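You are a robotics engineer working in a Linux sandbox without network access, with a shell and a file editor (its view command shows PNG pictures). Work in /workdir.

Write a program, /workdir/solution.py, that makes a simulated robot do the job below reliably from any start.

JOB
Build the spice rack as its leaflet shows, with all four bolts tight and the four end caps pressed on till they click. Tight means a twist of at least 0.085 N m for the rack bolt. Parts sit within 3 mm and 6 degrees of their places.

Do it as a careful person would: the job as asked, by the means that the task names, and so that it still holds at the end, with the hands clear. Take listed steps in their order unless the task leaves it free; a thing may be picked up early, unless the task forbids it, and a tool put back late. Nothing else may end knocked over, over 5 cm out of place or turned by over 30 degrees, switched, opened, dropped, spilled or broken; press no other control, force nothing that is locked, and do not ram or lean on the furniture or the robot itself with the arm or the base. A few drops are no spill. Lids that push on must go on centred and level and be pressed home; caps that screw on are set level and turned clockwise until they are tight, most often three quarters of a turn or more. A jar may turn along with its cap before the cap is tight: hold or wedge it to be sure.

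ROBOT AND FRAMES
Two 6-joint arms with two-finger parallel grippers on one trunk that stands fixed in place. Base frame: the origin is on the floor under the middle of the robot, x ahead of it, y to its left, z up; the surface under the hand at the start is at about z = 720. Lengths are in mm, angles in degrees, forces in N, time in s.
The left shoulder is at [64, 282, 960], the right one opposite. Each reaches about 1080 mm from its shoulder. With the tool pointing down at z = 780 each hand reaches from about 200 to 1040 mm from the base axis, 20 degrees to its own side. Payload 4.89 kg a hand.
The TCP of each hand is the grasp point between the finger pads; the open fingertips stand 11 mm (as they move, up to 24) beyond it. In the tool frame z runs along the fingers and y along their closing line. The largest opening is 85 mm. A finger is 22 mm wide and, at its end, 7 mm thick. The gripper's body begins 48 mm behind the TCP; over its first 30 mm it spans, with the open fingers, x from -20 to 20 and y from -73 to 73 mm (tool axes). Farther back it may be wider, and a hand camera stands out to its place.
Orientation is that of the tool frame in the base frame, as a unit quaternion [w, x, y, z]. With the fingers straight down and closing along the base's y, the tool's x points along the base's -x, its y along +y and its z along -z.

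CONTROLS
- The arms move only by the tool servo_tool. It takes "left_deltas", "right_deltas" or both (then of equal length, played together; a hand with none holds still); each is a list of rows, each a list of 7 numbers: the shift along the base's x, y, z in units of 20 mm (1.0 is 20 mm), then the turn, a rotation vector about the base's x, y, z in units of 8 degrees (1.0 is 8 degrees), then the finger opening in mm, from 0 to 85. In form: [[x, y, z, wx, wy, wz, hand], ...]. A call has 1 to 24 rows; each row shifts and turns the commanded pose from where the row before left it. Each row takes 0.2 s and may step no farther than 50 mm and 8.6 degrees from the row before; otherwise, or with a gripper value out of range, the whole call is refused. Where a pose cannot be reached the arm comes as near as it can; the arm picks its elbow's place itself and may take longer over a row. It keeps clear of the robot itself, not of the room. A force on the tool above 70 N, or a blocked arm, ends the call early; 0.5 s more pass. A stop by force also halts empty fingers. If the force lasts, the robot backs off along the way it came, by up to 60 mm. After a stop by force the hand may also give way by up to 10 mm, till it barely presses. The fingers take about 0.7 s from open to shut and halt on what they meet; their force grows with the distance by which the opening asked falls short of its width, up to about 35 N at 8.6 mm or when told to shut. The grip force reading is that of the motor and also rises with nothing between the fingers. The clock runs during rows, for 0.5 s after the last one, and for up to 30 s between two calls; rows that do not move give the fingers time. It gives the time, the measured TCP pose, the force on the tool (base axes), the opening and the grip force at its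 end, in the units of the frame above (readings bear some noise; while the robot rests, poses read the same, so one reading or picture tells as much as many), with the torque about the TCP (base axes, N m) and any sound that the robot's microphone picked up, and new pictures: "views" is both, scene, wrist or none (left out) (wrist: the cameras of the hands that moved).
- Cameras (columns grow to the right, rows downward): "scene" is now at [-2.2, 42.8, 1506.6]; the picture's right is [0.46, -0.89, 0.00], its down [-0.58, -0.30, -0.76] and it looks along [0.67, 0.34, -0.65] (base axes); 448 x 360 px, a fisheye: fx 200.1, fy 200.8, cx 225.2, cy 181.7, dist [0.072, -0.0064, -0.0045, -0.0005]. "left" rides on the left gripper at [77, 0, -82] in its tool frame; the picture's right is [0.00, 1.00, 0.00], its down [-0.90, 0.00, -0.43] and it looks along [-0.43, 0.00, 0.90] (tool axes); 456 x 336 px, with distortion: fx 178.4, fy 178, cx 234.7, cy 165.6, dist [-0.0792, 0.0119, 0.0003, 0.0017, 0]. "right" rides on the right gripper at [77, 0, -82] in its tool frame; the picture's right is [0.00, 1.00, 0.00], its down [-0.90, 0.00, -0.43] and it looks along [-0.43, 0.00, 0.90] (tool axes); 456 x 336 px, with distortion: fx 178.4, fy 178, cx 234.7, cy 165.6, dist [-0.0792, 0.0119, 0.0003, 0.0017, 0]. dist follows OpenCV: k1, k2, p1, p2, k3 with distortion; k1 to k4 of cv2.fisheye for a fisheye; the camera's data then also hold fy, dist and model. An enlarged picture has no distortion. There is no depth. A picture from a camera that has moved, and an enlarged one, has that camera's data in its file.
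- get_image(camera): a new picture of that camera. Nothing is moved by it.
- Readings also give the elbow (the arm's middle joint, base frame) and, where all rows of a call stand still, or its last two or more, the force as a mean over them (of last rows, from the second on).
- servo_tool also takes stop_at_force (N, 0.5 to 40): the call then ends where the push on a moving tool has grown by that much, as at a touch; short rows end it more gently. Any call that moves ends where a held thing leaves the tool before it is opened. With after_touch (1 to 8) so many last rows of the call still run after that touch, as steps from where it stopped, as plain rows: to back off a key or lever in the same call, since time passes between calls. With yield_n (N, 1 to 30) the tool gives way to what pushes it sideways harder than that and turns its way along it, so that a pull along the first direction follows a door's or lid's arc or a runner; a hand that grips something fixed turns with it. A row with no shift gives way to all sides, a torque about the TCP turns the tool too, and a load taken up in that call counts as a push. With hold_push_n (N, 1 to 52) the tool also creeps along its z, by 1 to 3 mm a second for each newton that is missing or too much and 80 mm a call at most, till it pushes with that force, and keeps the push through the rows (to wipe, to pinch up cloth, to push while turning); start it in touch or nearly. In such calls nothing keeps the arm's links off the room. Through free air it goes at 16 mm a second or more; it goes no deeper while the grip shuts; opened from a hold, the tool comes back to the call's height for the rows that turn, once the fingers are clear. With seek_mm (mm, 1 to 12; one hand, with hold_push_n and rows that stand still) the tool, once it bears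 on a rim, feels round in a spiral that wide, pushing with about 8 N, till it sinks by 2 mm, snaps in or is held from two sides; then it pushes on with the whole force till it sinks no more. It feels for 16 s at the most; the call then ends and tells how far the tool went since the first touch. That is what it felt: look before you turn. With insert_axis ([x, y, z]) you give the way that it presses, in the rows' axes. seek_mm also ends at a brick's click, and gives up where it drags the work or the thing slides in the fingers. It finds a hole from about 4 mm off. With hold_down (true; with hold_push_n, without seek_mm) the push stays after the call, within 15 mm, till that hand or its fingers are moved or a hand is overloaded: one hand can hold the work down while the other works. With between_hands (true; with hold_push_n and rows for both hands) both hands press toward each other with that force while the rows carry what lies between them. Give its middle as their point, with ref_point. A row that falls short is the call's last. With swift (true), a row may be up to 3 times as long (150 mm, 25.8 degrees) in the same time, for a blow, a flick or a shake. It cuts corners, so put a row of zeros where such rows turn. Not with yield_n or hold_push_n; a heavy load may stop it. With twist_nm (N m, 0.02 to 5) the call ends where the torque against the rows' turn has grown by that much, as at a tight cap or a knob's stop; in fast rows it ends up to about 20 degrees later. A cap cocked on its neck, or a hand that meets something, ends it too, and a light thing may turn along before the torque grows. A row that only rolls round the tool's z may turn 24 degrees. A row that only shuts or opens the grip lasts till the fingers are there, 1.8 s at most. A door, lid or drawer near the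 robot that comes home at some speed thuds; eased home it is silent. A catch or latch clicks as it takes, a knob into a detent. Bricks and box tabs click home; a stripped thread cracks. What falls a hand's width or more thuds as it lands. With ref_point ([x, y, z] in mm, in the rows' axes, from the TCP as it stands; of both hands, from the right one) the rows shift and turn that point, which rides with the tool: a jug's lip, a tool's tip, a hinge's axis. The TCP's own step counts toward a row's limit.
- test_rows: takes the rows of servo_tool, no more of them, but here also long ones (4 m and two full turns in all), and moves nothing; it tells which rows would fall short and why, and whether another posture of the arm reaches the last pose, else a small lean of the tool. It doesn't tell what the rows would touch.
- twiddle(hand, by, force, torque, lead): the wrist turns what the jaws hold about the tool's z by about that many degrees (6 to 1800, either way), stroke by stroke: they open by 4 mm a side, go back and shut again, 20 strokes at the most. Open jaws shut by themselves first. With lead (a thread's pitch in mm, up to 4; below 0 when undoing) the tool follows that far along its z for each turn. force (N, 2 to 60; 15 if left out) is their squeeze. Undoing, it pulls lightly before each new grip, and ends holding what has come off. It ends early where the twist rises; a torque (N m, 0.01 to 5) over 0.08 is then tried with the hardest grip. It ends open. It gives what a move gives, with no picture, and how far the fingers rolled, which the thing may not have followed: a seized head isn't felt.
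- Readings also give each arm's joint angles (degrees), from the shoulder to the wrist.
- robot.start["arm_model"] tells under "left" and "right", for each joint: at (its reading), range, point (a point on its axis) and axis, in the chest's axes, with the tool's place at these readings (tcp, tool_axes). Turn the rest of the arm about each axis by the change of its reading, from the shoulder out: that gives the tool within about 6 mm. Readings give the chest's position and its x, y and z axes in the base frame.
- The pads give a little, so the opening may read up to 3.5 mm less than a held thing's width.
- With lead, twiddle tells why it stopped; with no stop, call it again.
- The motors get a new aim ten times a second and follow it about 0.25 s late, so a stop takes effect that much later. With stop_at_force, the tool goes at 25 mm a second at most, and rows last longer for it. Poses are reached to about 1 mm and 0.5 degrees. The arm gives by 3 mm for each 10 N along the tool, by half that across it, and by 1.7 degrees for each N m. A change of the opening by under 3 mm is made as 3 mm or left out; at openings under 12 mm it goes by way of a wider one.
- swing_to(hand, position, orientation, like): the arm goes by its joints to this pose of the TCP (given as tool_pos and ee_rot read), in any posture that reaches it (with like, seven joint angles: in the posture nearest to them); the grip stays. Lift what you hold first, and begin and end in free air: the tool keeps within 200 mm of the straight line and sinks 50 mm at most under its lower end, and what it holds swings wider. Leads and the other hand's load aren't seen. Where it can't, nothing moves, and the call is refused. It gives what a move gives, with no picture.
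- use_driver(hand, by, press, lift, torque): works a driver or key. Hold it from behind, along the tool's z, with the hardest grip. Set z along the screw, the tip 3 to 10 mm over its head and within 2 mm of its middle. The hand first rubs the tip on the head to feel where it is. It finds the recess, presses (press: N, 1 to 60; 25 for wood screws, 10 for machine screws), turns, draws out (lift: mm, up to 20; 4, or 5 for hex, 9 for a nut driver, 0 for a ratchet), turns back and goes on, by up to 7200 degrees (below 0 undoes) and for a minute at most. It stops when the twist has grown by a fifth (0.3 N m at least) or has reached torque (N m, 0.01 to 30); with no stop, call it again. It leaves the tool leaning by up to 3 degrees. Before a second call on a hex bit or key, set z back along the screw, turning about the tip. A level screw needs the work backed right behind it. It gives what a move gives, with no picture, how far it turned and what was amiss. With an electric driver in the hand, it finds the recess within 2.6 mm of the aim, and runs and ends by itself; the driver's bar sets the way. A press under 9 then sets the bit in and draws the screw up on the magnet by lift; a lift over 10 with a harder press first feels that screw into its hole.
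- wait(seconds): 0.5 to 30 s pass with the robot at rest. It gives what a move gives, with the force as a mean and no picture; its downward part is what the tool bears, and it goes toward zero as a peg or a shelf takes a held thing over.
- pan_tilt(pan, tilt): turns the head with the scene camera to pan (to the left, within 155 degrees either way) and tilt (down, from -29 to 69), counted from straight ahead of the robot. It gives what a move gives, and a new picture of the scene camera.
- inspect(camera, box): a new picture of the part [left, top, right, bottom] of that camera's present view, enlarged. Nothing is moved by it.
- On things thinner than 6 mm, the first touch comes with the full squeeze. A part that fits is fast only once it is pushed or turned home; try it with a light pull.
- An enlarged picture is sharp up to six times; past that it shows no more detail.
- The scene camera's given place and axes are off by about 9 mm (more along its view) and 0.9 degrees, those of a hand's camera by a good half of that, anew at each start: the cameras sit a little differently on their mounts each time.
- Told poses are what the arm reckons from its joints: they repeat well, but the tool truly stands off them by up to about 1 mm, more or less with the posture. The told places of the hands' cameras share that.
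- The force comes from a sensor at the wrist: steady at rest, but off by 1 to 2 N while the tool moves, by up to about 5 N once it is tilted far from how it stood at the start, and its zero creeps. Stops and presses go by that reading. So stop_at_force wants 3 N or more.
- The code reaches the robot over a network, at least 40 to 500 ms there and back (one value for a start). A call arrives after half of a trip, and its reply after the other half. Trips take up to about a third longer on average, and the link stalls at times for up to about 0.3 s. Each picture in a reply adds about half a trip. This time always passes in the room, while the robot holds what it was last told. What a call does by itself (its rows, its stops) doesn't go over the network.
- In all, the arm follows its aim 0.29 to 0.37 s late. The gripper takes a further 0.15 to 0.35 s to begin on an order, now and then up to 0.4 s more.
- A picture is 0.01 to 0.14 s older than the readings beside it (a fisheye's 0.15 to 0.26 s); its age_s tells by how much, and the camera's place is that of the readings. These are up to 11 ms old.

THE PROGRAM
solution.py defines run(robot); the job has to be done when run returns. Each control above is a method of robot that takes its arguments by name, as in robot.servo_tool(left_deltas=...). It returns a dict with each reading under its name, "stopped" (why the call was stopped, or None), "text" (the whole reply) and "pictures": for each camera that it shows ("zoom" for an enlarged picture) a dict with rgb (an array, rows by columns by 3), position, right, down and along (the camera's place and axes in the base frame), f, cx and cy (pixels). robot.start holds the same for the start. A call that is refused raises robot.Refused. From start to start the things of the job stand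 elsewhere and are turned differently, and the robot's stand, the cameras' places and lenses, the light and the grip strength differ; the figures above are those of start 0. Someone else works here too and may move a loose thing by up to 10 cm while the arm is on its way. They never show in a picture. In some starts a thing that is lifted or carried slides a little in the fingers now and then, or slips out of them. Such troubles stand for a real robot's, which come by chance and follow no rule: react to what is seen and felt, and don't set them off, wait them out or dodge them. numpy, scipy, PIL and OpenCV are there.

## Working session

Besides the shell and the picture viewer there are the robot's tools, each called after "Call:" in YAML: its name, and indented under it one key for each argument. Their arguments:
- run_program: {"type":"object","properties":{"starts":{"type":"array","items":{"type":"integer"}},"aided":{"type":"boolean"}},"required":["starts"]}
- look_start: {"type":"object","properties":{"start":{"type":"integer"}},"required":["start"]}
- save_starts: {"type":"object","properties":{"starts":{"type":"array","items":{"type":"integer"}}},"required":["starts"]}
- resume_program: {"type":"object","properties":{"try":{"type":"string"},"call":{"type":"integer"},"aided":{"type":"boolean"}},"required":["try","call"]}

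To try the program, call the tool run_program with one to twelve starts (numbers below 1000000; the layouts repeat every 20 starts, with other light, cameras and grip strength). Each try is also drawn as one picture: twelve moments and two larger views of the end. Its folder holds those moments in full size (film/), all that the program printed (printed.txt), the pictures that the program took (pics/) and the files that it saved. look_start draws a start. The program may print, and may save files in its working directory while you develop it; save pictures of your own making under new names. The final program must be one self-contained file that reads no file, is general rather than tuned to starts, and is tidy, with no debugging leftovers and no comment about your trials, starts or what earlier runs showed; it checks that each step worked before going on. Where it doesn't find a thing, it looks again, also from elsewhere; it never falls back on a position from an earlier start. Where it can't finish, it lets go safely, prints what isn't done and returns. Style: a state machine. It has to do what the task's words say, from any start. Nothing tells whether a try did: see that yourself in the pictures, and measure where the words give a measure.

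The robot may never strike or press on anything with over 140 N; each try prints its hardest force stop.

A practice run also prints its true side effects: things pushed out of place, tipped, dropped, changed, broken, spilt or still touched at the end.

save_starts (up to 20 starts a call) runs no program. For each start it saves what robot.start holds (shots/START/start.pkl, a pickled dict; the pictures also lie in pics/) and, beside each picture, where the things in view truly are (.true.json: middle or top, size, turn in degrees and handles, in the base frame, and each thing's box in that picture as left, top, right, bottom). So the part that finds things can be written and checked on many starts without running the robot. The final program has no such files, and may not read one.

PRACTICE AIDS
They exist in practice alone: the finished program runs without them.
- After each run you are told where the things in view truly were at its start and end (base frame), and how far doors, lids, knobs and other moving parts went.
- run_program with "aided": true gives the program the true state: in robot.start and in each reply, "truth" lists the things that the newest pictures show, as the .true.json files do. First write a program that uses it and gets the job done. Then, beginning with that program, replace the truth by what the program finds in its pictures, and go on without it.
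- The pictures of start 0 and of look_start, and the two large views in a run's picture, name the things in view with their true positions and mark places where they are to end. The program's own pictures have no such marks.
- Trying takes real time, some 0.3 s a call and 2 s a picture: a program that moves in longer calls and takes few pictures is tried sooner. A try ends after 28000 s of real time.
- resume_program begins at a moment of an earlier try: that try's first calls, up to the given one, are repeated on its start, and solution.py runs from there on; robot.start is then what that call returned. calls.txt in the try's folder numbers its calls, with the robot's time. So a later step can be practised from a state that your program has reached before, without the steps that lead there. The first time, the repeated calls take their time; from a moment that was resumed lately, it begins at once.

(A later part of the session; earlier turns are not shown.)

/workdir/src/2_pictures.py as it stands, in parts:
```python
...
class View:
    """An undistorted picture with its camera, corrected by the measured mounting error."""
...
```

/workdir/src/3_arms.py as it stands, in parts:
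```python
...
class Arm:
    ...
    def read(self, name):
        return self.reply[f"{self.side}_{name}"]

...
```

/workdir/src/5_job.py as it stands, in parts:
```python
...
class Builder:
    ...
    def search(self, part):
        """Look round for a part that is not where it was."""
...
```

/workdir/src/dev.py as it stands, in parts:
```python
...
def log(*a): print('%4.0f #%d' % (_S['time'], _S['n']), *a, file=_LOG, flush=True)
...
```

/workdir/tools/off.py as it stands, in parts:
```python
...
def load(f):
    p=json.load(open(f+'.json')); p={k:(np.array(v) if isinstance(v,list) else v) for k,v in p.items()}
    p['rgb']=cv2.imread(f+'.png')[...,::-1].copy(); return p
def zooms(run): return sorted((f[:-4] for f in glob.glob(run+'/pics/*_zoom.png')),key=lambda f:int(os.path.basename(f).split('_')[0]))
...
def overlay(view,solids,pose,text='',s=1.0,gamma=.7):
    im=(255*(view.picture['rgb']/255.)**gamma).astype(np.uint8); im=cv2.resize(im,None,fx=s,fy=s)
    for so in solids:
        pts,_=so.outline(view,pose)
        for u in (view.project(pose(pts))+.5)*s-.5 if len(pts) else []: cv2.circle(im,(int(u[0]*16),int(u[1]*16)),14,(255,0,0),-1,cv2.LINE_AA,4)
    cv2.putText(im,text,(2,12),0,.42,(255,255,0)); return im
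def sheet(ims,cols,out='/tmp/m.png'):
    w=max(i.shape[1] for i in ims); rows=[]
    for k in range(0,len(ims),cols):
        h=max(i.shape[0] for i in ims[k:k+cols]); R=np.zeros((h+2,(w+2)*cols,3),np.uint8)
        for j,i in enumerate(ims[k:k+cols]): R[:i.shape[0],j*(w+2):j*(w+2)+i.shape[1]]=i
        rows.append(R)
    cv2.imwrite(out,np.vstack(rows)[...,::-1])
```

```bash
cd /workdir && cat src/5_job.py
```

```text
# ---------------------------------------------------------------- the work

CLEAR_HEIGHT = 228.0
TIGHT_TORQUE = 0.14
TRIES = [(0, 0, 0), (1, 0, 0), (-1, 0, 0), (0, 1, 0), (0, -1, 0), (0, 0, 1), (0, 0, -1), (2, 0, 0), (-2, 0, 0)]
CALIBRATION_VIEWS = [(40, 0, 170, 0), (0, 30, 170, 90), (0, 0, 75, 90), (20, 80, 75, 0), (77, 0, 75, 0),
                     (20, -80, 75, 0), (0, 0, 75, -90), (0, -30, 170, -90)]


@dataclass
class Plan:
    """An arm's way with a part: the grasp, and how the part is counted as turned at its start and its goal."""
    arm: Arm
    part: Part
    grasp: Pose
    start: Pose
    goal: Pose


class Builder:
    """The state machine. Each state is a method that returns the next state."""

    def __init__(self, robot):
        self.robot = robot
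        self.arms = [Arm(robot, "left"), Arm(robot, "right")]
        self.arm = None
        self.board = self.rack = None
        self.parts = []
        self.jobs = leaflet()
        self.failures = 0
        self.plan = None
        self.held = None

    def run(self):
        state = self.find_kit
        while state:
            try:
                state = state()
            except (Trouble, self.robot.Refused) as trouble:
                state = self.after_trouble(trouble)

    @property
    def job(self):
        return self.jobs[0]

    # ------------------------------------------------------------ room and reach

    def place_of(self, part):
        return self.rack @ part.seat if part.seat else part.pose

    def clearance(self, tool, opening, without=None):
        """The least distance of the hand from the known things."""
        things = [(self.board, FIXTURES)]
        things += [(self.place_of(part), part.kind.boxes) for part in self.parts if part is not without]
        points = tool(hand_points(round(opening)))
        least = math.inf
        for pose, boxes in things:
            local = pose.inverse()(points)
            for box in boxes:
                least = min(least, np.maximum(box[0] - local, local - box[-1]).max(1).min())
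        return least

    def use(self, arm):
        """Let this arm work, with the other one out of its way."""
        if self.arm not in (None, arm):
            self.park(self.arm)
        self.arm = arm

    def park(self, arm):
        arm.travel(hand_at(380, math.copysign(640, arm.links.shoulder[1]), 315), 315)

    def nearer_arm(self, pose):
        return max(self.arms, key=lambda arm: arm.slack(hand_at(*pose.pos)))

    def overlook(self, centre, heading, height):
        """Bring the camera over a point, with the picture's columns along the heading or against it."""
        headings = sorted({wrap(heading), wrap(heading + 180)}, key=abs)
        for rise in range(0, 200, 25):
            for yaw in (yaw for yaw in headings if abs(yaw) < 110):
                tool = self.arm.leaning(Pose(centre, yaw=yaw) @ hand_at(60, 0, height + rise - 82), centre)
                if min(self.clearance(tool.shifted(z=z), self.arm.grip) for z in (0, 40, 80)) > 12:
                    return self.arm.travel(tool, CLEAR_HEIGHT)
        raise Trouble("there is no room to look")

    def holds(self, arm, kind, pose, grasp):
        """The turns at which the arm reaches the part so grasped, with their costs, cheapest first."""
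        found = []
        for alike in kind.alike:
            tool = pose @ alike @ grasp
            if abs(tool.yaw) < 110 and (slack := arm.slack(tool.shifted(z=kind.entry + 25))) > 4:
                cost = 0.25 * tool.tilt + 0.01 * tool.tilt ** 2 + 0.01 * abs(tool.yaw - 1) + 0.3 * max(0, 25 - slack)
                found.append((cost, alike))
        return sorted(found, key=lambda hold: hold[0])

    def choose_plan(self, parts, goal, arms):
        """The least strained way to bring one of the parts to the goal without touching anything else."""
        kind = parts[0].kind

        def first_clear(holds, part, pose, grasp, opening):
            for cost, alike in holds:
                tool = pose @ alike @ grasp
                if all(self.clearance(tool.shifted(z=z), opening, part) > 0.3 for z in (0, 20, 45, 80)):
                    return cost, alike
            return math.inf, None

        options = []
        for arm, lean in itertools.product(arms, kind.leans):
            grasp = kind.grasp(lean)
            goals = self.holds(arm, kind, goal, grasp)
            for part in parts if goals else ():
                if starts := self.holds(arm, kind, part.pose, grasp):
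                    extra = 0.002 * np.linalg.norm(part.pose.pos - goal.pos) + 1.5 * (arm is not self.arm)
                    extra += 0.01 * np.linalg.norm(part.pose.pos + goal.pos - 2 * arm.links.shoulder) / 2
                    options.append((starts[0][0] + goals[0][0] + extra, extra, arm, part, grasp, starts, goals))
        best = (math.inf, None)
        for bound, extra, arm, part, grasp, starts, goals in sorted(options, key=lambda option: option[0]):
            if bound >= best[0]:
                break
            start_cost, start = first_clear(starts, part, part.pose, grasp, kind.opening)
            goal_cost, end = first_clear(goals, part, goal, grasp, kind.width + 5)
            if start_cost + goal_cost + extra < best[0]:
                best = (start_cost + goal_cost + extra, Plan(arm, part, grasp, start, end))
        if best[1] is None:
            raise Trouble(f"no arm can bring a {kind.name} to its seat")
        return best[1]

    # ------------------------------------------------------------ seeing

    def survey_rack(self):
        """Measure where the rack stands, by the marks of the present job."""
        spot, marks = self.job.spot, np.array(self.job.marks, float)
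        ends = [end for end in (marks[marks[:, 1] < 0], marks[marks[:, 1] > 0]) if len(end)]
        for reach in (0, 25, 110):
            if reach:
                self.overlook(self.rack(marks.mean(0)), self.rack.yaw, 200 + reach)
                view = self.arm.look(self.rack(marks), reach + 10)
                pose, score = search_marks(view, spot, marks, self.rack, reach, reach / 4)[0]
                if score < 0.4:
                    continue
                self.rack = pose
            seen = []
            for end in sorted(ends, key=lambda end: np.linalg.norm(self.rack(end[0]) - self.arm.pose.pos)):
                self.overlook(self.rack(end.mean(0)), self.rack.yaw, 140)
                seen.append(sightings(self.arm.look(self.rack(end), 16), spot, end, self.rack, 6))
            if all(seen) and sum(map(len, seen)) >= max(2, 0.6 * len(marks)):
                pose, miss = fit_marks(sum(seen, []), self.rack)
                if miss < 0.8:
                    self.rack = pose
                    return
        raise Trouble("the rack is not seen")

    def align_board(self):
        """The base lies in its fixture, so the board and the stock on it lie as the base does."""
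        for part in self.parts:
            if not part.seen:
                part.pose = self.rack @ self.board.inverse() @ part.pose
        self.board = self.rack

    def view_of(self, kind, pose, reach):
        """Look at the place of a part, with its length across the picture."""
        marks = pose(kind.marks)
        self.overlook(pose.pos, pose.yaw + (90 if kind.lever > 60 else 0), 135 + 0.5 * kind.lever + 1.3 * reach)
        return self.arm.look(marks, 22 + reach)

    def measure(self, kind, outline, view, guess, reach):
        """The level pose near the guess at which the picture shows the part, or None."""
        turns = min(10.0, math.degrees(reach / kind.lever)) if kind.lever else 0
        pose, share = fit_outline(view, outline, guess, (reach, reach, 0, 0, 0, turns), kind.lever or 1)
        return pose if share > 0.6 else None

    def search(self, part):
        """Look round for a part that is not where it was."""
        kind = part.kind
        others = [self.place_of(other).pos for other in self.parts if other.kind is kind and other is not part]
        for dx, dy in ((0, 0), (-80, 0), (0, 100), (0, -100), (80, 0)):
            centre = part.pose.shifted(dx, dy)
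            view = self.view_of(kind, centre, 110)
            for pose, score in search_marks(view, kind.spot, kind.marks, centre, 120, 90):
                pose = self.measure(kind, kind.on_board, view, pose, 4) if score > 0.35 else None
                if pose and all(np.linalg.norm(pose.pos - other) > 12 for other in others):
                    return pose
        return None

    # ------------------------------------------------------------ states

    def find_kit(self):
        for arm in self.arms:
            self.park(arm)
        for pan, tilt in ((0, 48), (15, 42), (-15, 42), (0, 58)):
            height, width = self.robot.pan_tilt(pan=pan, tilt=tilt)["pictures"]["scene"]["rgb"].shape[:2]
            box = [round(v) for v in (0.12 * width, 0.22 * height, 0.88 * width, 0.78 * height)]
            view = View(self.robot.inspect(camera="scene", box=box)["pictures"]["zoom"], BOARD_HEIGHT)
            pose, score = find_board(view)
            if score > 0.5:
                self.board = self.rack = pose
                self.parts = [Part(kind, pose @ place) for kind, place in STOCK]
                return self.next_job
        raise Trouble("the kit is not seen")

    def calibrate(self):
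        """Measure how the camera sits on the hand and how high the board is, at the rings of a side frame."""
        arm, rings = self.arm, np.array(FRAME.marks, float)
        frame = max((part for part in self.parts if part.kind is FRAME),
                    key=lambda part: arm.slack(hand_at(*self.place_of(part).pos)))
        guess, seen, values = self.place_of(frame), [], np.zeros(10)

        def placed(v):
            return guess @ Pose(v[6:9], yaw=v[9])

        def misses(v):
            points = placed(v)(rings)
            return np.concatenate([(View(picture, arm.level, v[:6]).on_level(pixels, points[0, 2]) - points)[:, :2]
                                   for picture, pixels in seen]).ravel()

        def solve(height_weight):
            weights = np.array([0.02, 0.02, 0.02, 0.2, 0.2, 0.2, 0.003, 0.003, height_weight, 0.01])
            v = least_squares(lambda v: np.r_[misses(v), weights * v], values, loss="soft_l1", f_scale=0.3).x
            arm.mount = v[:6]
            return v

        arm.grip = 85.0
        for x, y, z, yaw in CALIBRATION_VIEWS:
            pose = placed(values)
            arm.travel(arm.leaning(pose @ hand_at(x, y, z, yaw), pose.pos), 0 if seen else CLEAR_HEIGHT)
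            reach = 30 if len(seen) < 2 else 12
            view = arm.look(pose(rings), reach + 8)
            found, score = max((search_marks(view, RING, rings, pose.shifted(z=dz), reach, 6)[0]
                                for dz in range(-12, 13, 4)), key=lambda result: result[1])
            pairs = sightings(view, RING, rings, found)
            if len(pairs) == 2:
                seen.append((view.picture, view.project([point for _, point in pairs])))
                values = solve(0.02)
            elif not seen:
                frame.pose = self.search(frame) or frame.pose
                raise Trouble("the side frame is not where it was")
        if len(seen) < len(CALIBRATION_VIEWS) - 1 or np.abs(misses(values)).max() > 1.5:
            arm.mount = np.zeros(6)
            raise Trouble("the pictures of the side frame do not agree")
        arm.grip = 10.0
        top = placed(values) @ tips_at(0, 0, 0)
        arm.move(top.shifted(z=70), top.shifted(z=14))
        if not arm.feel_down(top.pos[2] - 20):
            raise Trouble("the side frame is not felt")
        felt = arm.pose.pos[2] - tip_reach(0) - guess.pos[2]
        arm.move(top.shifted(z=70), step=20)
        arm.level += felt
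        arm.aim = arm.aim.shifted(z=-felt)
        values[8] = 0
        frame.pose, frame.seen = placed(solve(100.0)), True
        arm.calibrated = True
        return self.next_job

    def next_job(self):
        if not self.jobs:
            return self.finish
        for arm in self.arms if self.job.kind is SHELF else self.arms[:1]:
            if not arm.calibrated:
                self.use(arm)
                return self.calibrate
        if self.job.action == "fit" and any(part.seat is self.job.seat for part in self.parts):
            return self.check_seat
        if self.job.action != "fit":
            self.use(self.nearer_arm(self.rack @ self.job.seat))
        else:
            parts = [part for part in self.parts if part.kind is self.job.kind and not part.seat and not part.lost]
            if not parts:
                return self.finish
            self.plan = self.choose_plan(parts, self.rack @ self.job.seat, [arm for arm in self.arms if arm.calibrated])
            self.use(self.plan.arm)
        self.arm.grip = self.job.kind.opening
        self.survey_rack()
        if not any(part.seat for part in self.parts):
            self.align_board()
        return {"fit": self.find_part, "tighten": self.tighten, "press": self.press}[self.job.action]

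    def job_done(self):
        self.jobs.pop(0)
        self.failures = 0
        return self.next_job

    def find_part(self):
        part, kind = self.plan.part, self.job.kind
        pose = self.measure(kind, kind.on_board, self.view_of(kind, part.pose, 0), part.pose, 7)
        if pose is None:
            pose = self.search(part)
            part.pose, part.lost = pose or part.pose, pose is None
            raise Trouble(f"a {kind.name} is not where it was")
        part.pose, part.seen = pose, True
        self.plan = self.choose_plan([part], self.rack @ self.job.seat, [self.arm])
        return self.pick

    def pick(self):
        arm, plan, kind = self.arm, self.plan, self.job.kind
        start = plan.part.pose @ plan.start
        tool = start @ plan.grasp
        tool = tool @ Pose((0, 0, tip_reach(0) - tip_reach(kind.width)))
        above = tool.shifted(z=kind.depth + (20 if kind is SHELF else 7))
        arm.grip = kind.opening
        arm.travel(above, CLEAR_HEIGHT)
        arm.settle(above, 0.5, kind.lever)
        if arm.feel_down(tool.pos[2], 5, 3) and arm.pose.pos[2] > tool.pos[2] + 1.5:
            raise Trouble(f"the fingers do not get down round the {kind.name}")
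        if not -3.5 < arm.set_grip(0) - kind.width < 2:
            raise Trouble(f"the fingers did not shut on the {kind.name}")
        nominal = tool.inverse() @ start
        error = nominal.inverse() @ arm.pose.inverse() @ start
        self.held = nominal @ nudge(np.r_[error.pos, turn_vector(error.rot)] * (1, 0, 1, 0, 1, 0))
        if kind.lever < 60:
            self.check_hold((3, 0, 0, 0, 0, 0))
        arm.move(arm.aim.shifted(z=25), step=8)
        return self.carry

    def carry(self):
        kind = self.job.kind
        tool = self.rack @ self.job.seat @ self.plan.goal @ self.held.inverse()
        self.arm.travel(tool.shifted(z=kind.entry + 25), CLEAR_HEIGHT + kind.hang - kind.depth)
        return self.insert

    def check_hold(self, reach):
        """Measure where the part sits along the fingers."""
        kind, tool = self.job.kind, self.arm.pose
        guess = tool @ self.held
        view = self.arm.look(guess(kind.in_hand), 14)
        pose, share = fit_outline(view, kind.on_rack, guess, reach, 1)
        if share > 0.4:
            self.held = tool.inverse() @ pose

    def insert(self):
        arm, kind = self.arm, self.job.kind
        for number, (along, across, twist) in enumerate(TRIES):
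            if twist and kind.lever < 30:
                continue
            self.check_hold((0, 0, 6, 0, 0, 0) if kind.lever < 60 else (4, 0, 0, 0, 0, 0))
            offset = Pose((1.1 * along, 1.1 * across, 0), yaw=math.degrees(twist / max(kind.lever, 1)))
            tool = self.rack @ self.job.seat @ offset @ self.plan.goal @ self.held.inverse()
            above = tool.shifted(z=kind.entry + (10 if number else 5))
            arm.move(above)
            arm.settle(above, 0.35, kind.lever)
            arm.feel_down(tool.pos[2] - 3, 6)
            if arm.pose.pos[2] - tool.pos[2] < min(6.5, 0.55 * kind.entry):
                return self.release
            arm.move(above.shifted(z=10), step=10)
        raise Trouble(f"the {kind.name} does not go into its seat")

    def let_go(self):
        self.held = None
        self.arm.set_grip(min(85.0, self.job.kind.width + 5))
        self.arm.move(self.arm.aim.shifted(z=25), step=10)

    def release(self):
        self.let_go()
        self.plan.part.pose = self.rack @ self.job.seat
        self.plan.part.seat = self.job.seat
        return self.check_seat

    def check_seat(self):
        kind, seat = self.job.kind, self.rack @ self.job.seat
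        pose = self.measure(kind, kind.on_rack, self.view_of(kind, seat, 0), seat, 5)
        if pose is None or np.linalg.norm(pose.pos - seat.pos) > 3:
            print(f"the {kind.name} is not seen in its seat")
        return self.job_done

    def tighten(self):
        """Turn the bolt down with the fingers till the wrist feels the torque."""
        arm = self.arm
        seat = self.rack @ self.job.seat
        head = self.measure(BOLT, BOLT.on_rack, self.view_of(BOLT, seat, 0), seat, 3)
        if head is None:
            raise Trouble("the bolt is not seen in its hole")
        tool = head @ tips_at(0, 0, -BOLT.depth)
        lowest = tool.pos[2] - BOLT_TRAVEL + 0.4
        arm.travel(tool.shifted(z=12), CLEAR_HEIGHT)
        arm.settle(tool.shifted(z=12))
        if arm.feel_down(tool.pos[2], 4, 2) and arm.pose.pos[2] > tool.pos[2] + 1.5:
            raise Trouble("the fingers do not get down round the bolt")
        rolled, tight = 0.0, False
        while not tight and rolled < 3600:
            reply = arm.twiddle(by=1800, lead=1.0, torque=TIGHT_TORQUE)
            rolled += max(reply["fingers rolled"], 200)
            tight = "rose to the torque" in (reply["stopped"] or "")
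            height = max(lowest, tool.pos[2] - rolled / 360)
            if not tight and arm.pose.pos[2] > height + 1:
                arm.feel_down(height)
        arm.move(arm.aim.shifted(z=55), step=15)
        gap = self.touch(seat) + BOLT_TRAVEL
        arm.move(arm.aim.shifted(z=50), step=15)
        if not tight or gap > 1.5:
            raise Trouble("the bolt is not tight")
        return self.job_done

    def touch(self, place):
        """Feel for a top with the shut fingertips; gives its height over the place."""
        arm = self.arm
        tool = arm.leaning(place @ tips_at(0, 0, 0), place.pos, 15)
        arm.grip = 0.0
        arm.travel(tool.shifted(z=40), CLEAR_HEIGHT if np.linalg.norm((arm.aim.pos - tool.pos)[:2]) > 10 else 0)
        arm.move(tool.shifted(z=10))
        arm.feel_down(tool.pos[2] - 12)
        return arm.pose.pos[2] - tool.pos[2]

    def press(self):
        """Push on the cap with the shut fingertips till it clicks."""
        arm = self.arm
        gap = self.touch(self.rack @ self.job.seat)
        if abs(gap) > 3:
            raise Trouble("the cap is not felt in its post")
        zero, clicked = arm.read("ft_force")[2], False
        while not clicked and arm.read("ft_force")[2] - zero < 52 and arm.aim.pos[2] > arm.pose.pos[2] - 50:
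            if arm.play([arm.aim.shifted(z=-2), arm.aim.shifted(z=-4), arm.aim.shifted(z=-4)]):
                break
            clicked = "heard:" in arm.reply["text"]
        arm.move(arm.pose.shifted(z=25), step=10)
        if not clicked:
            raise Trouble("the cap did not click")
        return self.job_done

    def after_trouble(self, trouble):
        print(f"trouble: {trouble}")
        self.failures += 1
        if isinstance(trouble, Slipped):
            self.held = None
        if self.failures > 12:
            return None
        if self.board is None:
            return self.find_kit if self.failures < 3 else self.finish
        return self.put_back if self.held else self.back_off

    def back_off(self):
        arm = self.arm
        arm.aim = arm.pose
        arm.set_grip(min(85.0, max(arm.read("opening") + 5, 12)))
        arm.move(arm.drawn_in(arm.aim.shifted(z=40)), step=10)
        return self.next_job if self.failures <= 6 else self.finish

    def put_back(self):
        """Lay the part down where it was taken, to take it anew."""
        arm, kind = self.arm, self.job.kind
        tool = self.plan.part.pose @ self.plan.start @ self.held.inverse()
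        arm.travel(tool.shifted(z=25), CLEAR_HEIGHT + kind.hang - kind.depth)
        arm.settle(tool.shifted(z=25), 0.4, kind.lever)
        arm.feel_down(tool.pos[2] - 3, 5)
        self.let_go()
        return self.next_job if self.failures <= 6 else self.finish

    def finish(self):
        if self.arm:
            self.park(self.arm)
        for job in self.jobs:
            print(f"not done: {job.action} the {job.kind.name} at {job.seat.pos[:2].round()} of the rack")
        if not self.jobs:
            print("the spice rack is built")


def run(robot):
    Builder(robot).run()
```

```bash
cd /workdir && cat src/dev.py src/notight.py tools/off.py tools/show.py; ls runs | tail -40
```

```text
# ================================================================ development wrapper (never in the final file)
import pickle, time as _time, os
np.set_printoptions(precision=2, suppress=True, linewidth=200)
_LOG = open('log.txt', 'w')
_S = {'time': 0, 'truth': [], 'n': 0, 'b': None, 'state': '', 'pic': 0, 'moved': {}}
_NAMES = {'slat': 'bamboo slat', 'side frame': 'side frame', 'upper shelf': 'upper shelf', 'bolt': 'rack bolt', 'guard rod': 'guard rod', 'end cap': 'end cap'}
_MID = {'slat': -7, 'side frame': -42, 'upper shelf': 3.3, 'bolt': -8.5, 'guard rod': 0, 'end cap': -9.3}
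def log(*a): print('%4.0f #%d' % (_S['time'], _S['n']), *a, file=_LOG, flush=True)
def fmt(p): return '%s y%.2f' % (p.pos, p.yaw) if p is not None else 'None'
def tru(kind, pose):
    c = pose((0, 0, _MID[kind.name])) + (0, 0, 735)
    ts = [t for t in _S['truth'] if t['name'] == _NAMES[kind.name]]
    if not ts: return ''
    t = min(ts, key=lambda t: np.linalg.norm(np.array(t['centre']) - c))
    return 'T-d %s yaw %s tilt %s' % (np.round(np.array(t['centre']) - c, 1), t['yaw'], t['tilt'])
class _Robot:
    def __init__(s, r): s.r = r; s.start = r.start; s.Refused = r.Refused
    def __getattr__(s, name):
        f = getattr(s.r, name)
        def call(**k):
            rep = f(**k); _S['n'] += 1
            _S['time'] = rep.get('time', _S['time'])
            if rep.get('truth') and name == 'inspect': _S['truth'] = rep['truth']
            if 'heard' in rep.get('text', ''): log('   ', [l for l in rep['text'].split('\n') if 'heard' in l])
            if name == 'twiddle': log('    twiddle', rep['fingers rolled'], rep['strokes'], rep['stopped'], rep[k['hand'] + '_tool_pos'])
            elif rep.get('stopped') and 'as much as was asked' not in rep['stopped']: log('    STOP', rep['stopped'][:150])
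            if name == 'inspect':
                _S['pic'] += 1
            return rep
        return call
def _wrap(cls, name, after):
    f = getattr(cls, name)
    def g(self, *a, **k):
        before = (self.held, self.rack) if cls is Builder else None
        r = f(self, *a, **k); after(self, r, a, before); return r
    g.__name__ = name
    setattr(cls, name, g)
_fo = fit_outline
_REC = []
def fit_outline(view, solids, guess, reach, lever):
    r = _fo(view, solids, guess, reach, lever); _S['share'] = r[1]; _S['view'] = view
    b = _S['b']
    _REC.append(dict(pic=_S['pic'], state=_S['state'], kind=b.job.kind.name, cam=(view.camera.pos, view.camera.rot), guess=(guess.pos, guess.rot), fit=(r[0].pos, r[0].rot), share=r[1], tool=(b.arm.pose.pos, b.arm.pose.rot), truth=tru(b.job.kind, r[0])))
    return r
_fm = fit_marks
def fit_marks(pairs, pose):
    r = _fm(pairs, pose); _S['marks'] = 'n%d miss %.2f' % (len(pairs), r[1]); return r
_fb = find_board
def find_board(view):
    r = _fb(view); log('board', fmt(r[0]), '%.2f' % r[1]); return r
_wrap(Builder, 'survey_rack', lambda s, r, a, b: log('  rack', fmt(s.rack), _S['marks'], 'tilt %.0f' % s.arm.pose.tilt))
_wrap(Builder, 'measure', lambda s, r, a, b: log('  measure', a[0].name, 'p%d' % _S['pic'], None if r is None else fmt(a[3].inverse() @ r), 'share %.2f' % _S['share'], tru(a[0], r or a[3])))
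_wrap(Builder, 'check_hold', lambda s, r, a, b: log('  hold', _S['state'], 'p%d' % _S['pic'], (b[0].inverse() @ s.held).pos, turn_vector((b[0].inverse() @ s.held).rot)[1].round(1), 'share %.2f' % _S['share'], tru(s.job.kind, s.arm.pose @ s.held)))
_wrap(Builder, 'touch', lambda s, r, a, b: log('  touch %.2f' % r))
_wrap(Builder, 'calibrate', lambda s, r, a, b: log('  mount', s.arm.side, s.arm.mount, 'level %.2f' % s.arm.level))
_wrap(Builder, 'find_part', lambda s, r, a, b: log('  plan', s.arm.side, *('y%.0f t%.0f s%.0f' % (t.yaw, t.tilt, s.arm.slack(t)) for t in (s.plan.part.pose @ s.plan.start @ s.plan.grasp, s.rack @ s.job.seat @ s.plan.goal @ s.plan.grasp))))
def _feel(s, r, a, b):
    if _S['state'] in ('insert', 'put_back'):
        log('    feel', r, 'gap %.1f' % (s.pose.pos[2] - a[0] - 3), 'o', s.read('opening'), 'F', s.read('ft_force'), 'T', s.read('torque'))
_wrap(Arm, 'feel_down', _feel)
def _settled(s, r, a, b):
    if _S['state'] == 'insert': log('    settled', (s.pose.pos - a[0].pos)[:2], '%.2f' % wrap(s.pose.yaw - a[0].yaw))
_wrap(Arm, 'settle', _settled)
def _dropped(b):
    a, kind = b.arm, b.job.kind
    c = (a.pose.pos + b.plan.part.pose.pos) / 2 * (1, 1, 0)
    a.travel(a.drawn_in(hand_at(c[0] + 60, c[1], 260)), 228)
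    a.look([c], 130)
    known = [b.place_of(p)((0, 0, _MID[kind.name])) + (0, 0, 735) for p in b.parts if p.kind is kind and p is not b.plan.part]
    for t in _S['truth']:
        if t['name'] == _NAMES[kind.name] and all(np.linalg.norm(t['centre'] - k) > 5 for k in known):
            log('    LANDED p%d' % _S['pic'], t['name'], np.array(t['centre']) - (b.plan.part.pose((0, 0, _MID[kind.name])) + (0, 0, 735)), 'yaw', t['yaw'], 'tilt', t['tilt'])
def run(robot):
    r = _Robot(robot)
    b = _S['b'] = Builder(r)
    state = b.find_kit
    if 'SETUP' in globals(): state = SETUP(b) or state
    try:
        while state:
            _S['state'] = state.__name__
            if state.__name__ == 'next_job' and b.jobs:
                log('JOB', b.job.action, b.job.kind.name, b.job.seat.pos)
                if 'STOP_AT' in globals() and STOP_AT(b): break
            try:
                state = state()
            except (Trouble, robot.Refused) as trouble:
                log('TROUBLE in', _S['state'], trouble)
                if isinstance(trouble, Slipped): log('    at', fmt(b.arm.pose), 'from', b.plan.part.pose.pos, 'to', (b.rack @ b.job.seat).pos)
                state = b.after_trouble(trouble)
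                if isinstance(trouble, Slipped): _dropped(b)
    finally:
        pickle.dump(_REC, open('rec.pkl', 'wb'))
        log('END jobs left', len(b.jobs), 'cpu %.0f' % _time.process_time())

def SETUP(b):
    b.jobs = [j for j in b.jobs if j.action != 'tighten']
    for j in b.jobs:
        if j.spot is HEAD: j.marks = [(x, y, z + 5.6) for x, y, z in j.marks]
"""offline helpers"""
import json,glob,pickle,sys,os
for f in ('1_geometry','2_pictures','3_arms','4_kit'): exec(open('/workdir/src/%s.py'%f).read())
np.set_printoptions(precision=2,suppress=True,linewidth=200)
KINDS={k.name:k for k in (SLAT,FRAME,SHELF,BOLT,ROD,CAP)}
def load(f):
    p=json.load(open(f+'.json')); p={k:(np.array(v) if isinstance(v,list) else v) for k,v in p.items()}
    p['rgb']=cv2.imread(f+'.png')[...,::-1].copy(); return p
def zooms(run): return sorted((f[:-4] for f in glob.glob(run+'/pics/*_zoom.png')),key=lambda f:int(os.path.basename(f).split('_')[0]))
def recs(run):
    z=zooms(run); out=pickle.load(open(run+'/rec.pkl','rb'))
    for r in out: r['file']=z[r['pic']-1]; r['run']=run
    return out
def view_of(r):
    v=View(load(r['file']),735.); v.camera=Pose(*r['cam']); return v
def overlay(view,solids,pose,text='',s=1.0,gamma=.7):
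    im=(255*(view.picture['rgb']/255.)**gamma).astype(np.uint8); im=cv2.resize(im,None,fx=s,fy=s)
    for so in solids:
        pts,_=so.outline(view,pose)
        for u in (view.project(pose(pts))+.5)*s-.5 if len(pts) else []: cv2.circle(im,(int(u[0]*16),int(u[1]*16)),14,(255,0,0),-1,cv2.LINE_AA,4)
    cv2.putText(im,text,(2,12),0,.42,(255,255,0)); return im
def sheet(ims,cols,out='/tmp/m.png'):
    w=max(i.shape[1] for i in ims); rows=[]
    for k in range(0,len(ims),cols):
        h=max(i.shape[0] for i in ims[k:k+cols]); R=np.zeros((h+2,(w+2)*cols,3),np.uint8)
        for j,i in enumerate(ims[k:k+cols]): R[:i.shape[0],j*(w+2):j*(w+2)+i.shape[1]]=i
        rows.append(R)
    cv2.imwrite(out,np.vstack(rows)[...,::-1])
#!/usr/bin/env python3
"""show.py run cols scale pics...  (with the fitted outline where there is one)"""
exec(open('/workdir/tools/off.py').read())
run=glob.glob('/workdir/runs/'+sys.argv[1]+'*')[0]; z=zooms(run); R=recs(run); ims=[]
for p in map(int,sys.argv[4:]):
    rs=[r for r in R if r['pic']==p]
    if rs:
        r=max(rs,key=lambda r:r['share']); k=KINDS[r['kind']]
        ims.append(overlay(view_of(r),k.on_board if r['state']=='find_part' else k.on_rack,Pose(*r['fit']),'p%d %s %.2f'%(p,r['state'],r['share']),float(sys.argv[3])))
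    else: ims.append(overlay(View(load(z[p-1]),735.),[],None,'p%d'%p,float(sys.argv[3])))
sheet(ims,int(sys.argv[2]))
003_start0
004_start0
005_start0
006_start0
007_start0
007_start7
008_start0
009_start0
010_start0
011_start0
012_start0
013_start0
014_start0
015_start0
016_start0
017_start0
018_start0
019_start0
020_start0
021_start0
021_start9
022_start1
022_start2
022_start3
022_start9
023_start9
024_start10
024_start11
024_start12
024_start13
024_start4
024_start5
024_start6
024_start7
024_start8
024_start9
025_start1
```

View /workdir/start0/pics/000_scene.png

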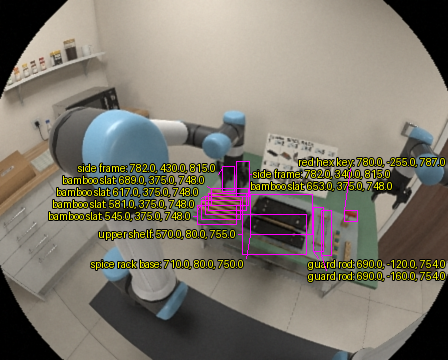

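```bash
cd /workdir && ls runs/025_start1 runs/025_start1/pics | head -60; cat /tmp/t.py; tail -20 runs/025_start1/log.txt; nproc; free -g
```

```text
runs/025_start1:
calls.txt
film
film.png
log.txt
pics
printed.txt
rec.pkl
solution.py

runs/025_start1/pics:
000_left.json
000_left.png
000_right.json
000_right.png
000_scene.json
000_scene.png
004_scene.json
004_scene.png
005_zoom.json
005_zoom.png
007_zoom.json
007_zoom.png
010_zoom.json
010_zoom.png
012_zoom.json
012_zoom.png
015_zoom.json
015_zoom.png
017_zoom.json
017_zoom.png
019_zoom.json
019_zoom.png
022_zoom.json
022_zoom.png
024_zoom.json
024_zoom.png
031_zoom.json
031_zoom.png

def SETUP(b):
    b.find_kit(); b.use(b.arms[0]); b.calibrate()
    a = b.arm
    f = [p for p in b.parts if p.kind is FRAME][1].pose
    a.grip = 85.
    a.travel(Pose(f.pos + (0, 150, 30), turn([-50, 0, 0])) @ hand_at(0, 0, 0, 90), 260)
    a.look([f.pos + (0, 0, 40), f.pos - (0, 0, 122)], 70)
    print(a.pose.pos, a.read('joint angles'), b.board.pos, f.pos, a.links.hand, a.links.wrist)
    # drag test on the outermost slat
    for k, force in ((0, 5), (4, 10)):
        s = [p for p in b.parts if p.kind is SLAT][k]
        s.pose = f @ STOCK[6][1].inverse() @ STOCK[k][1]
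        a.grip = 0.
        t = s.pose @ tips_at(0, 0, 0)
        t = Pose(t.pos, hand_at(0, 0, 0, 90).rot)
        a.travel(t.shifted(z=12), 228)
        a.feel_down(t.pos[2] - 10, 4)
        d = -12 if k == 0 else 12
        a.play([a.aim.shifted(x=d * i / 6) for i in range(1, 7)], hold_push_n=force)
        print(a.reply['stopped'], a.read('ft_force'), a.pose.pos - t.pos)
        a.aim = a.pose
        a.move(a.aim.shifted(z=40))
    return b.finish
   9 #4 board [669.79 -11.92   0.  ] y-0.00 0.67
  42 #23   mount left [-2.17  4.55 -1.73 -0.09 -0.43  0.07] level 735.10
  75 #36 END jobs left 26 cpu 2
2
               total        used        free      shared  buff/cache   available
Mem:               3           0           3           0           0           3
Swap:              0           0           0
```

```bash
cd /workdir && grep -H -A3 "left the fingers" runs/02[1-4]*/log.txt | grep -v "JOB\|^--" | cut -c1-200 | sed 's/runs\///; s/\/log.txt//' | head -60; python3 tools/show.py 025 1 1.5 10
```

```text
021_start0: 214 #104 TROUBLE in pick the part left the fingers
021_start0- 221 #109   rack [709.78  81.03   0.  ] y-0.02 n6 miss 0.42 tilt 0
021_start0- 225 #111   measure side frame p33 [-0.56  0.19  0.  ] y-0.17 share 1.00 T-d [-0.2 -0.1  0. ] yaw -90.0 tilt 0
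021_start0: 467 #234 TROUBLE in carry the part left the fingers
021_start0- 474 #239   rack [710.53  81.31   0.  ] y-0.13 n4 miss 0.13 tilt 0
021_start0- 478 #241   measure upper shelf p58 None share 0.20 T-d [37.4 13.1  3.7] yaw -91.0 tilt 4
022_start1: 230 #129 TROUBLE in pick the part left the fingers
022_start1- 230 #129     at [731.7 329.5 153.3] y0.11 from [732.08 330.06 122.  ] to [659.38 115.37 130.  ]
022_start1- 237 #134   rack [659.98 -19.78   0.  ] y0.36 n6 miss 0.27 tilt 0
022_start1: 251 #142 TROUBLE in carry the part left the fingers
022_start1- 251 #142     at [732.3 329.5 271.3] y0.23 from [732.26 330.36 122.  ] to [659.13 115.22 130.  ]
022_start1- 258 #147   rack [660.09 -19.88   0.  ] y0.35 n6 miss 0.27 tilt 0
022_start1: 607 #345 TROUBLE in pick the part left the fingers
022_start1- 607 #345     at [ 609.7 -260.1   62.2] y0.11 from [ 640.46 -260.29   19.  ] to [709.68 -19.41 156.  ]
022_start1- 614 #350   rack [659.75 -19.33   0.  ] y0.14 n3 miss 0.10 tilt 0
024_start11: 570 #275 TROUBLE in carry the part left the fingers
024_start11- 570 #275     at [ 703.9 -335.7  206.1] y-0.00 from [ 704.17 -335.79   22.  ] to [ 741.45 -105.83  144.6 ]
024_start11- 572 #277     LANDED p75 rack bolt [63.83 -5.21 -9.5 ] yaw -107.0 tilt 77
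024_start12: 333 #171 TROUBLE in carry the part left the fingers
024_start12- 333 #171     at [569.8  29.9 219.8] y90.16 from [569.41  29.93  17.  ] to [709.83  30.42 133.  ]
024_start12- 337 #173     LANDED p52 upper shelf [ 2.59  0.07 -0.3 ] yaw -90.0 tilt 0
024_start5: 547 #286 TROUBLE in carry the part left the fingers
024_start5- 547 #286     at [703.4 318.  219.4] y89.60 from [703.02 324.27  20.  ] to [777.69  29.14 152.  ]
024_start5- 551 #288     LANDED p80 bamboo slat [18.98 -0.27  0.  ] yaw -91.0 tilt 0
024_start6: 725 #434 TROUBLE in carry the part left the fingers
024_start6- 725 #434     at [617.4 -69.5 237.7] y-0.34 from [ 551.49 -171.69   22.  ] to [659.42  -4.87 180.9 ]
024_start6- 726 #436     LANDED p112 end cap [21.51 38.69 -3.7 ] yaw -90.0 tilt 0
024_start8: 246 #130 TROUBLE in pick the part left the fingers
024_start8- 246 #130     at [731.9 429.6 153.5] y0.23 from [731.63 429.63 122.  ] to [659.65 215.02 130.  ]
024_start8- 248 #132     LANDED p38 side frame [0.37 0.37 0.  ] yaw -90.0 tilt 0
024_start9: 115 #64 TROUBLE in carry the part left the fingers
024_start9- 115 #64     at [682.  215.9 233.7] y87.41 from [681.29 225.56  20.  ] to [810.19 -68.77  27.  ]
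024_start9- 118 #66     LANDED p21 bamboo slat [-10.29  -3.56   0.  ] yaw -74.0 tilt 0
```

View /tmp/m.png

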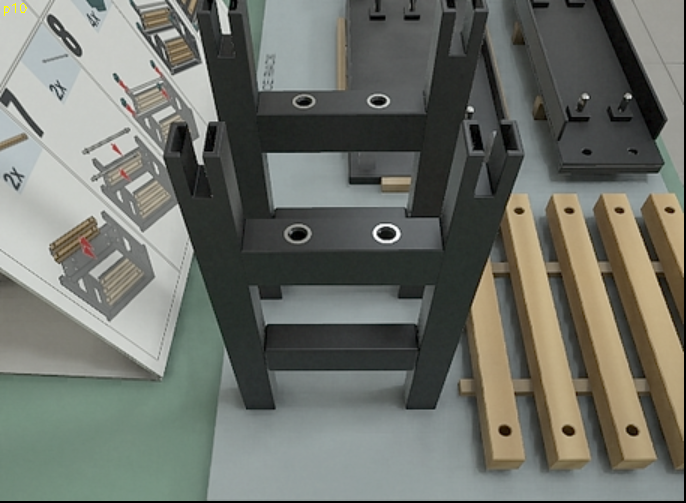

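```bash
cd /workdir && python3 - <<'E'
import glob,re,collections
G=collections.defaultdict(list); SH=collections.defaultdict(list)
for f in sorted(glob.glob('runs/02[1-4]*/log.txt')):
    kind=None; last=None
    for l in open(f):
        m=re.search(r'JOB (\w+) (.*?) \[',l)
        if m: kind=m.group(2); act=m.group(1); fed=False
        m=re.search(r'feel (\w+) gap (\S+)',l)
        if m: G[kind].append(float(m.group(2))); fed=True
        m=re.search(r'measure .* share (\S+)',l)
        if m: SH[kind,'seat' if fed else 'stock'].append(float(m.group(1)))
        m=re.search(r'touch (\S+)',l)
        if m: G['touch '+kind].append(float(m.group(1)))
for k,v in G.items(): print(k,sorted(v))
for k,v in SH.items(): print(k,sorted(v)[:10],len(v))
E
grep -h heard runs/02[1-4]*/log.txt | sed 's/^ *[0-9]* #[0-9]* *//' | sort | uniq -c; grep -h "STOP" runs/02[1-4]*/log.txt | sed 's/^ *[0-9]* #[0-9]* *//' | cut -c1-120| sort | uniq -c; cat runs/024_start10/log.txt | tail -42 | cut -c1-170
```

```text
slat [-0.6, -0.3, -0.2, -0.2, -0.2, -0.2, -0.2, -0.1, -0.1, -0.1, -0.1, -0.1, -0.1, -0.1, -0.1, -0.1, -0.1, -0.1, -0.1, -0.1, -0.1, -0.1, -0.1, -0.0, -0.0, 0.0, 0.0, -0.0, 0.0, 0.0, 0.0, 0.1, 0.1, 0.1, 0.1, 0.1, 0.1, 0.2, 0.2, 0.2, 0.2, 0.2, 0.3, 0.3, 0.3, 0.5, 0.6, 0.8, 0.8, 0.9, 0.9, 1.0, 1.0, 1.1, 1.2, 1.2, 1.3, 1.6, 1.8, 1.9, 2.2, 2.3, 2.4, 2.5, 2.7, 3.4, 13.8, 13.9, 14.0, 14.0, 14.3, 14.4, 14.5, 14.5, 14.7, 14.7, 14.9, 14.9, 15.0, 15.0, 15.0, 15.1, 15.2, 15.2, 15.4, 15.5, 15.5, 15.5, 15.5, 15.6, 15.6, 15.6, 15.7, 15.8, 15.8, 15.8, 15.9, 16.0, 16.0, 16.0, 16.1, 16.3, 16.3, 16.6, 16.7, 16.7, 16.8, 16.9, 17.4, 17.6, 17.7]
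side frame [-0.7, -0.7, -0.5, -0.4, -0.3, -0.3, -0.2, -0.1, -0.1, -0.1, -0.1, -0.0, 0.0, 0.2, 0.2, 0.2, 0.2, 0.3, 0.3, 0.3, 0.4, 0.5, 0.5, 0.5, 1.2, 3.4, 4.3, 4.3, 5.1, 5.4, 5.6, 25.3, 25.3, 25.5, 25.6, 26.4]
upper shelf [-1.7, -1.6, -0.9, -0.4, -0.2, -0.2, -0.1, 0.0, -0.0, -0.0, 3.4, 3.7, 5.6, 24.1, 24.2]
bolt [-1.6, -1.4, -1.1, -1.1, -0.8, -0.7, -0.7, -0.7, -0.6, -0.5, -0.5, -0.4, -0.4, -0.3, -0.3, -0.3, -0.3, -0.3, -0.3, -0.3, -0.2, -0.2, -0.2, -0.2, -0.2, -0.1, -0.1, -0.1, -0.0, 0.0, 0.0, -0.0, 0.0, 0.1, 0.1, 0.1, 0.1, 0.2, 0.2, 0.2, 0.2, 0.3, 0.3, 0.7, 0.7, 0.9, 1.1, 1.2, 1.2, 1.5]
guard rod [-1.5, -0.3, -0.2, -0.1, -0.1, -0.1, -0.1, 0.0, -0.0, -0.0, 0.0, 0.0, 0.1, 0.2, 0.2, 0.3, 0.3, 1.3, 6.4]
end cap [-1.4, -1.0, -1.0, -0.8, -0.8, -0.7, -0.7, -0.7, -0.6, -0.6, -0.6, -0.6, -0.6, -0.6, -0.6, -0.5, -0.4, -0.4, -0.4, -0.3, -0.3, -0.2, -0.2, -0.2, -0.2, -0.1, -0.1, -0.1, -0.1, 0.0, 0.1, 0.1, 0.2, 0.2, 0.2, 0.2, 0.2, 0.2, 0.3, 0.4, 0.6, 2.1, 7.5, 7.7, 7.8, 7.9, 7.9, 8.1, 11.8, 12.1, 12.2, 12.3, 12.3, 12.4, 12.4, 12.5, 12.5, 12.5, 12.5, 12.5, 12.5, 12.6, 12.6, 12.6, 12.6, 12.6, 12.6, 12.7, 12.7, 12.7, 12.7, 12.8, 12.8, 12.8, 12.8, 12.8, 12.8, 12.9, 12.9, 12.9, 13.0, 13.0, 13.1, 13.2, 13.2, 13.3, 13.4, 13.4, 13.6, 15.4]
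touch end cap [-0.1, -0.1, 0.0, 0.0, -0.0, 0.1, 0.1, 0.1, 0.1, 0.1, 0.1, 0.2, 0.2, 0.2, 0.2, 0.2, 0.2, 0.2, 0.2, 0.2, 0.2, 0.2, 0.3, 0.3, 0.3, 0.3, 0.3, 0.3, 0.3, 0.4, 0.4, 0.4, 0.4, 0.5, 0.6, 0.6]
('slat', 'stock') [0.02, 0.03, 0.04, 0.06, 0.06, 0.1, 0.11, 0.12, 0.14, 0.15] 115
('slat', 'seat') [1.0, 1.0, 1.0, 1.0, 1.0, 1.0, 1.0, 1.0, 1.0, 1.0] 60
('side frame', 'stock') [0.99, 0.99, 0.99, 0.99, 0.99, 0.99, 0.99, 0.99, 0.99, 0.99] 31
('side frame', 'seat') [0.99, 0.99, 0.99, 0.99, 1.0, 1.0, 1.0, 1.0, 1.0, 1.0] 26
('upper shelf', 'stock') [0.2, 0.93, 1.0, 1.0, 1.0, 1.0, 1.0, 1.0, 1.0, 1.0] 17
('upper shelf', 'seat') [0.9, 0.91, 1.0, 1.0, 1.0, 1.0, 1.0, 1.0, 1.0, 1.0] 13
('bolt', 'stock') [0.21, 0.25, 0.29, 0.36, 0.36, 0.36, 0.37, 0.37, 0.38, 0.38] 104
('bolt', 'seat') [0.3, 0.64, 0.66, 0.68, 0.71, 0.73, 0.75, 0.75, 0.75, 0.77] 50
('guard rod', 'stock') [0.61, 0.61, 0.61, 0.63, 0.63, 0.64, 0.87, 0.88, 0.88, 0.89] 20
('guard rod', 'seat') [0.53, 0.65, 0.76, 0.79, 0.81, 0.84, 0.89, 0.89, 0.89, 0.9] 19
('end cap', 'stock') [0.16, 1.0, 1.0, 1.0, 1.0, 1.0, 1.0, 1.0, 1.0, 1.0] 46
('end cap', 'seat') [1.0, 1.0, 1.0, 1.0, 1.0, 1.0, 1.0, 1.0, 1.0, 1.0] 36
     36 ['heard: snap']
      3 ['heard: thud']
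      1 STOP stopped in row 4 (left hand): the held thing left the tool; the commanded pose is now the measured one
      5 STOP stopped in row 5 (left hand): the held thing left the tool; the commanded pose is now the measured one
      2 STOP stopped in row 5 (right hand): the held thing left the tool; the commanded pose is now the measured one
      1 STOP stopped in row 6 (left hand): the held thing left the tool; the commanded pose is now the measured one
      2 STOP stopped in row 9 (left hand): the held thing left the tool; the commanded pose is now the measured one
 696 #399   measure end cap p103 [0.52 0.07 0.  ] y0.21 share 1.00 T-d [-0.7 -0.3  0.3] yaw -90.0 tilt 0
 696 #399   plan left y0 t0 s76 y-0 t0 s282
 706 #405   hold pick p104 [ 0.19 -0.   -0.  ] -0.0 share 0.96 T-d [-0.9 -0.3  1.3] yaw -89.0 tilt 0
 712 #408   hold insert p105 [ 0.    0.   -0.04] -0.0 share 0.90 T-d [-0.7 -0.1  0.7] yaw -89.0 tilt 0
 718 #413     settled [0.46 0.52] 0.23
 721 #414     feel True gap -0.4 o 19.2 F [0.2, -0.7, 0.4] T [0.1, 0.02, 0.0]
 726 #418   measure end cap p106 [0.11 0.45 0.  ] y0.64 share 1.00 T-d [-0.3  0.2  0.4] yaw -90.0 tilt 0
 726 #418 JOB press end cap [ 50.  135.  180.9]
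 728 #420   rack [659.16  30.64   0.  ] y-0.03 n2 miss 0.05 tilt 1
 732 #423   touch 0.00
 735 #425     ['heard: snap']
 737 #426 JOB press end cap [-50.  135.  180.9]
 739 #428   rack [659.1   30.74   0.  ] y-0.07 n2 miss 0.05 tilt 0
 744 #431   touch 0.10
 747 #433     ['heard: snap']
 748 #434 JOB fit end cap [  50.  -135.   180.9]
 751 #436   rack [659.37  30.04   0.  ] y-0.08 n2 miss 0.05 tilt 0
 754 #438   measure end cap p110 [ 0.64 -0.04  0.  ] y-0.43 share 1.00 T-d [-0.8 -0.2  0.3] yaw -90.0 tilt 0
 754 #438   plan left y-0 t0 s47 y-0 t0 s62
 761 #442   hold pick p111 [-0.15  0.   -0.  ] 0.0 share 0.93 T-d [-0.6  0.2  1.3] yaw -90.0 tilt 0
 766 #445   hold insert p112 [-0.   0.   0.9] -0.0 share 0.85 T-d [-0.  -0.1  0.3] yaw -90.0 tilt 0
 768 #447     settled [-0.16  0.13] 0.08
 771 #448     feel False gap 0.2 o 18.8 F [-0.7, 0.0, 4.6] T [0.01, -0.03, 0.0]
 776 #452   measure end cap p113 [-0.6   0.04  0.  ] y0.21 share 1.00 T-d [ 0.4 -0.   0.4] yaw -90.0 tilt 0
 776 #452 JOB fit end cap [ -50.  -135.   180.9]
 786 #455   rack [659.24  29.36   0.  ] y-0.09 n2 miss 0.05 tilt 0
 788 #457   measure end cap p115 [ 0.08 -0.49  0.  ] y-0.21 share 1.00 T-d [ 59.8 167.3 159.3] yaw -90.0 tilt 0
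 788 #457   plan right y-0 t0 s322 y-0 t0 s257
 797 #463   hold pick p116 [-0.  0. -0.] 0.0 share 0.85 T-d [ 59.8 167.7 159.3] yaw -90.0 tilt 0
 802 #466   hold insert p117 [-0.   -0.    0.67] 0.0 share 1.00 T-d [101.1   1.1 -30.5] yaw -90.0 tilt 0
 809 #471     settled [0.3  0.66] 0.44
 812 #472     feel True gap 0.2 o 18.8 F [0.4, 0.3, 0.4] T [-0.05, 0.04, 0.0]
 816 #476   measure end cap p118 [0.19 0.04 0.  ] y0.43 share 1.00 T-d [99.8  0.5  0.4] yaw -90.0 tilt 0
 816 #476 JOB press end cap [  50.  -135.   180.9]
 818 #478   rack [659.23  29.36   0.  ] y-0.10 n2 miss 0.02 tilt 0
 823 #481   touch 0.10
 828 #485     ['heard: snap']
 830 #486 JOB press end cap [ -50.  -135.   180.9]
 831 #488   rack [659.49  29.8    0.  ] y-0.10 n2 miss 0.04 tilt 0
 836 #491   touch 0.00
 840 #494     ['heard: snap']
 846 #496 END jobs left 0 cpu 8
```

```bash
cd /workdir && python3 - <<'E'
exec(open('tools/off.py').read())
ims=[]
for run,p in (('024_start11',75),('024_start6',112),('024_start9',21),('024_start5',80)):
    z=zooms('runs/'+run); ims.append(overlay(View(load(z[p-1]),735.),[],None,run,1.4))
sheet(ims,2)
E
```

```text
(no output)
```

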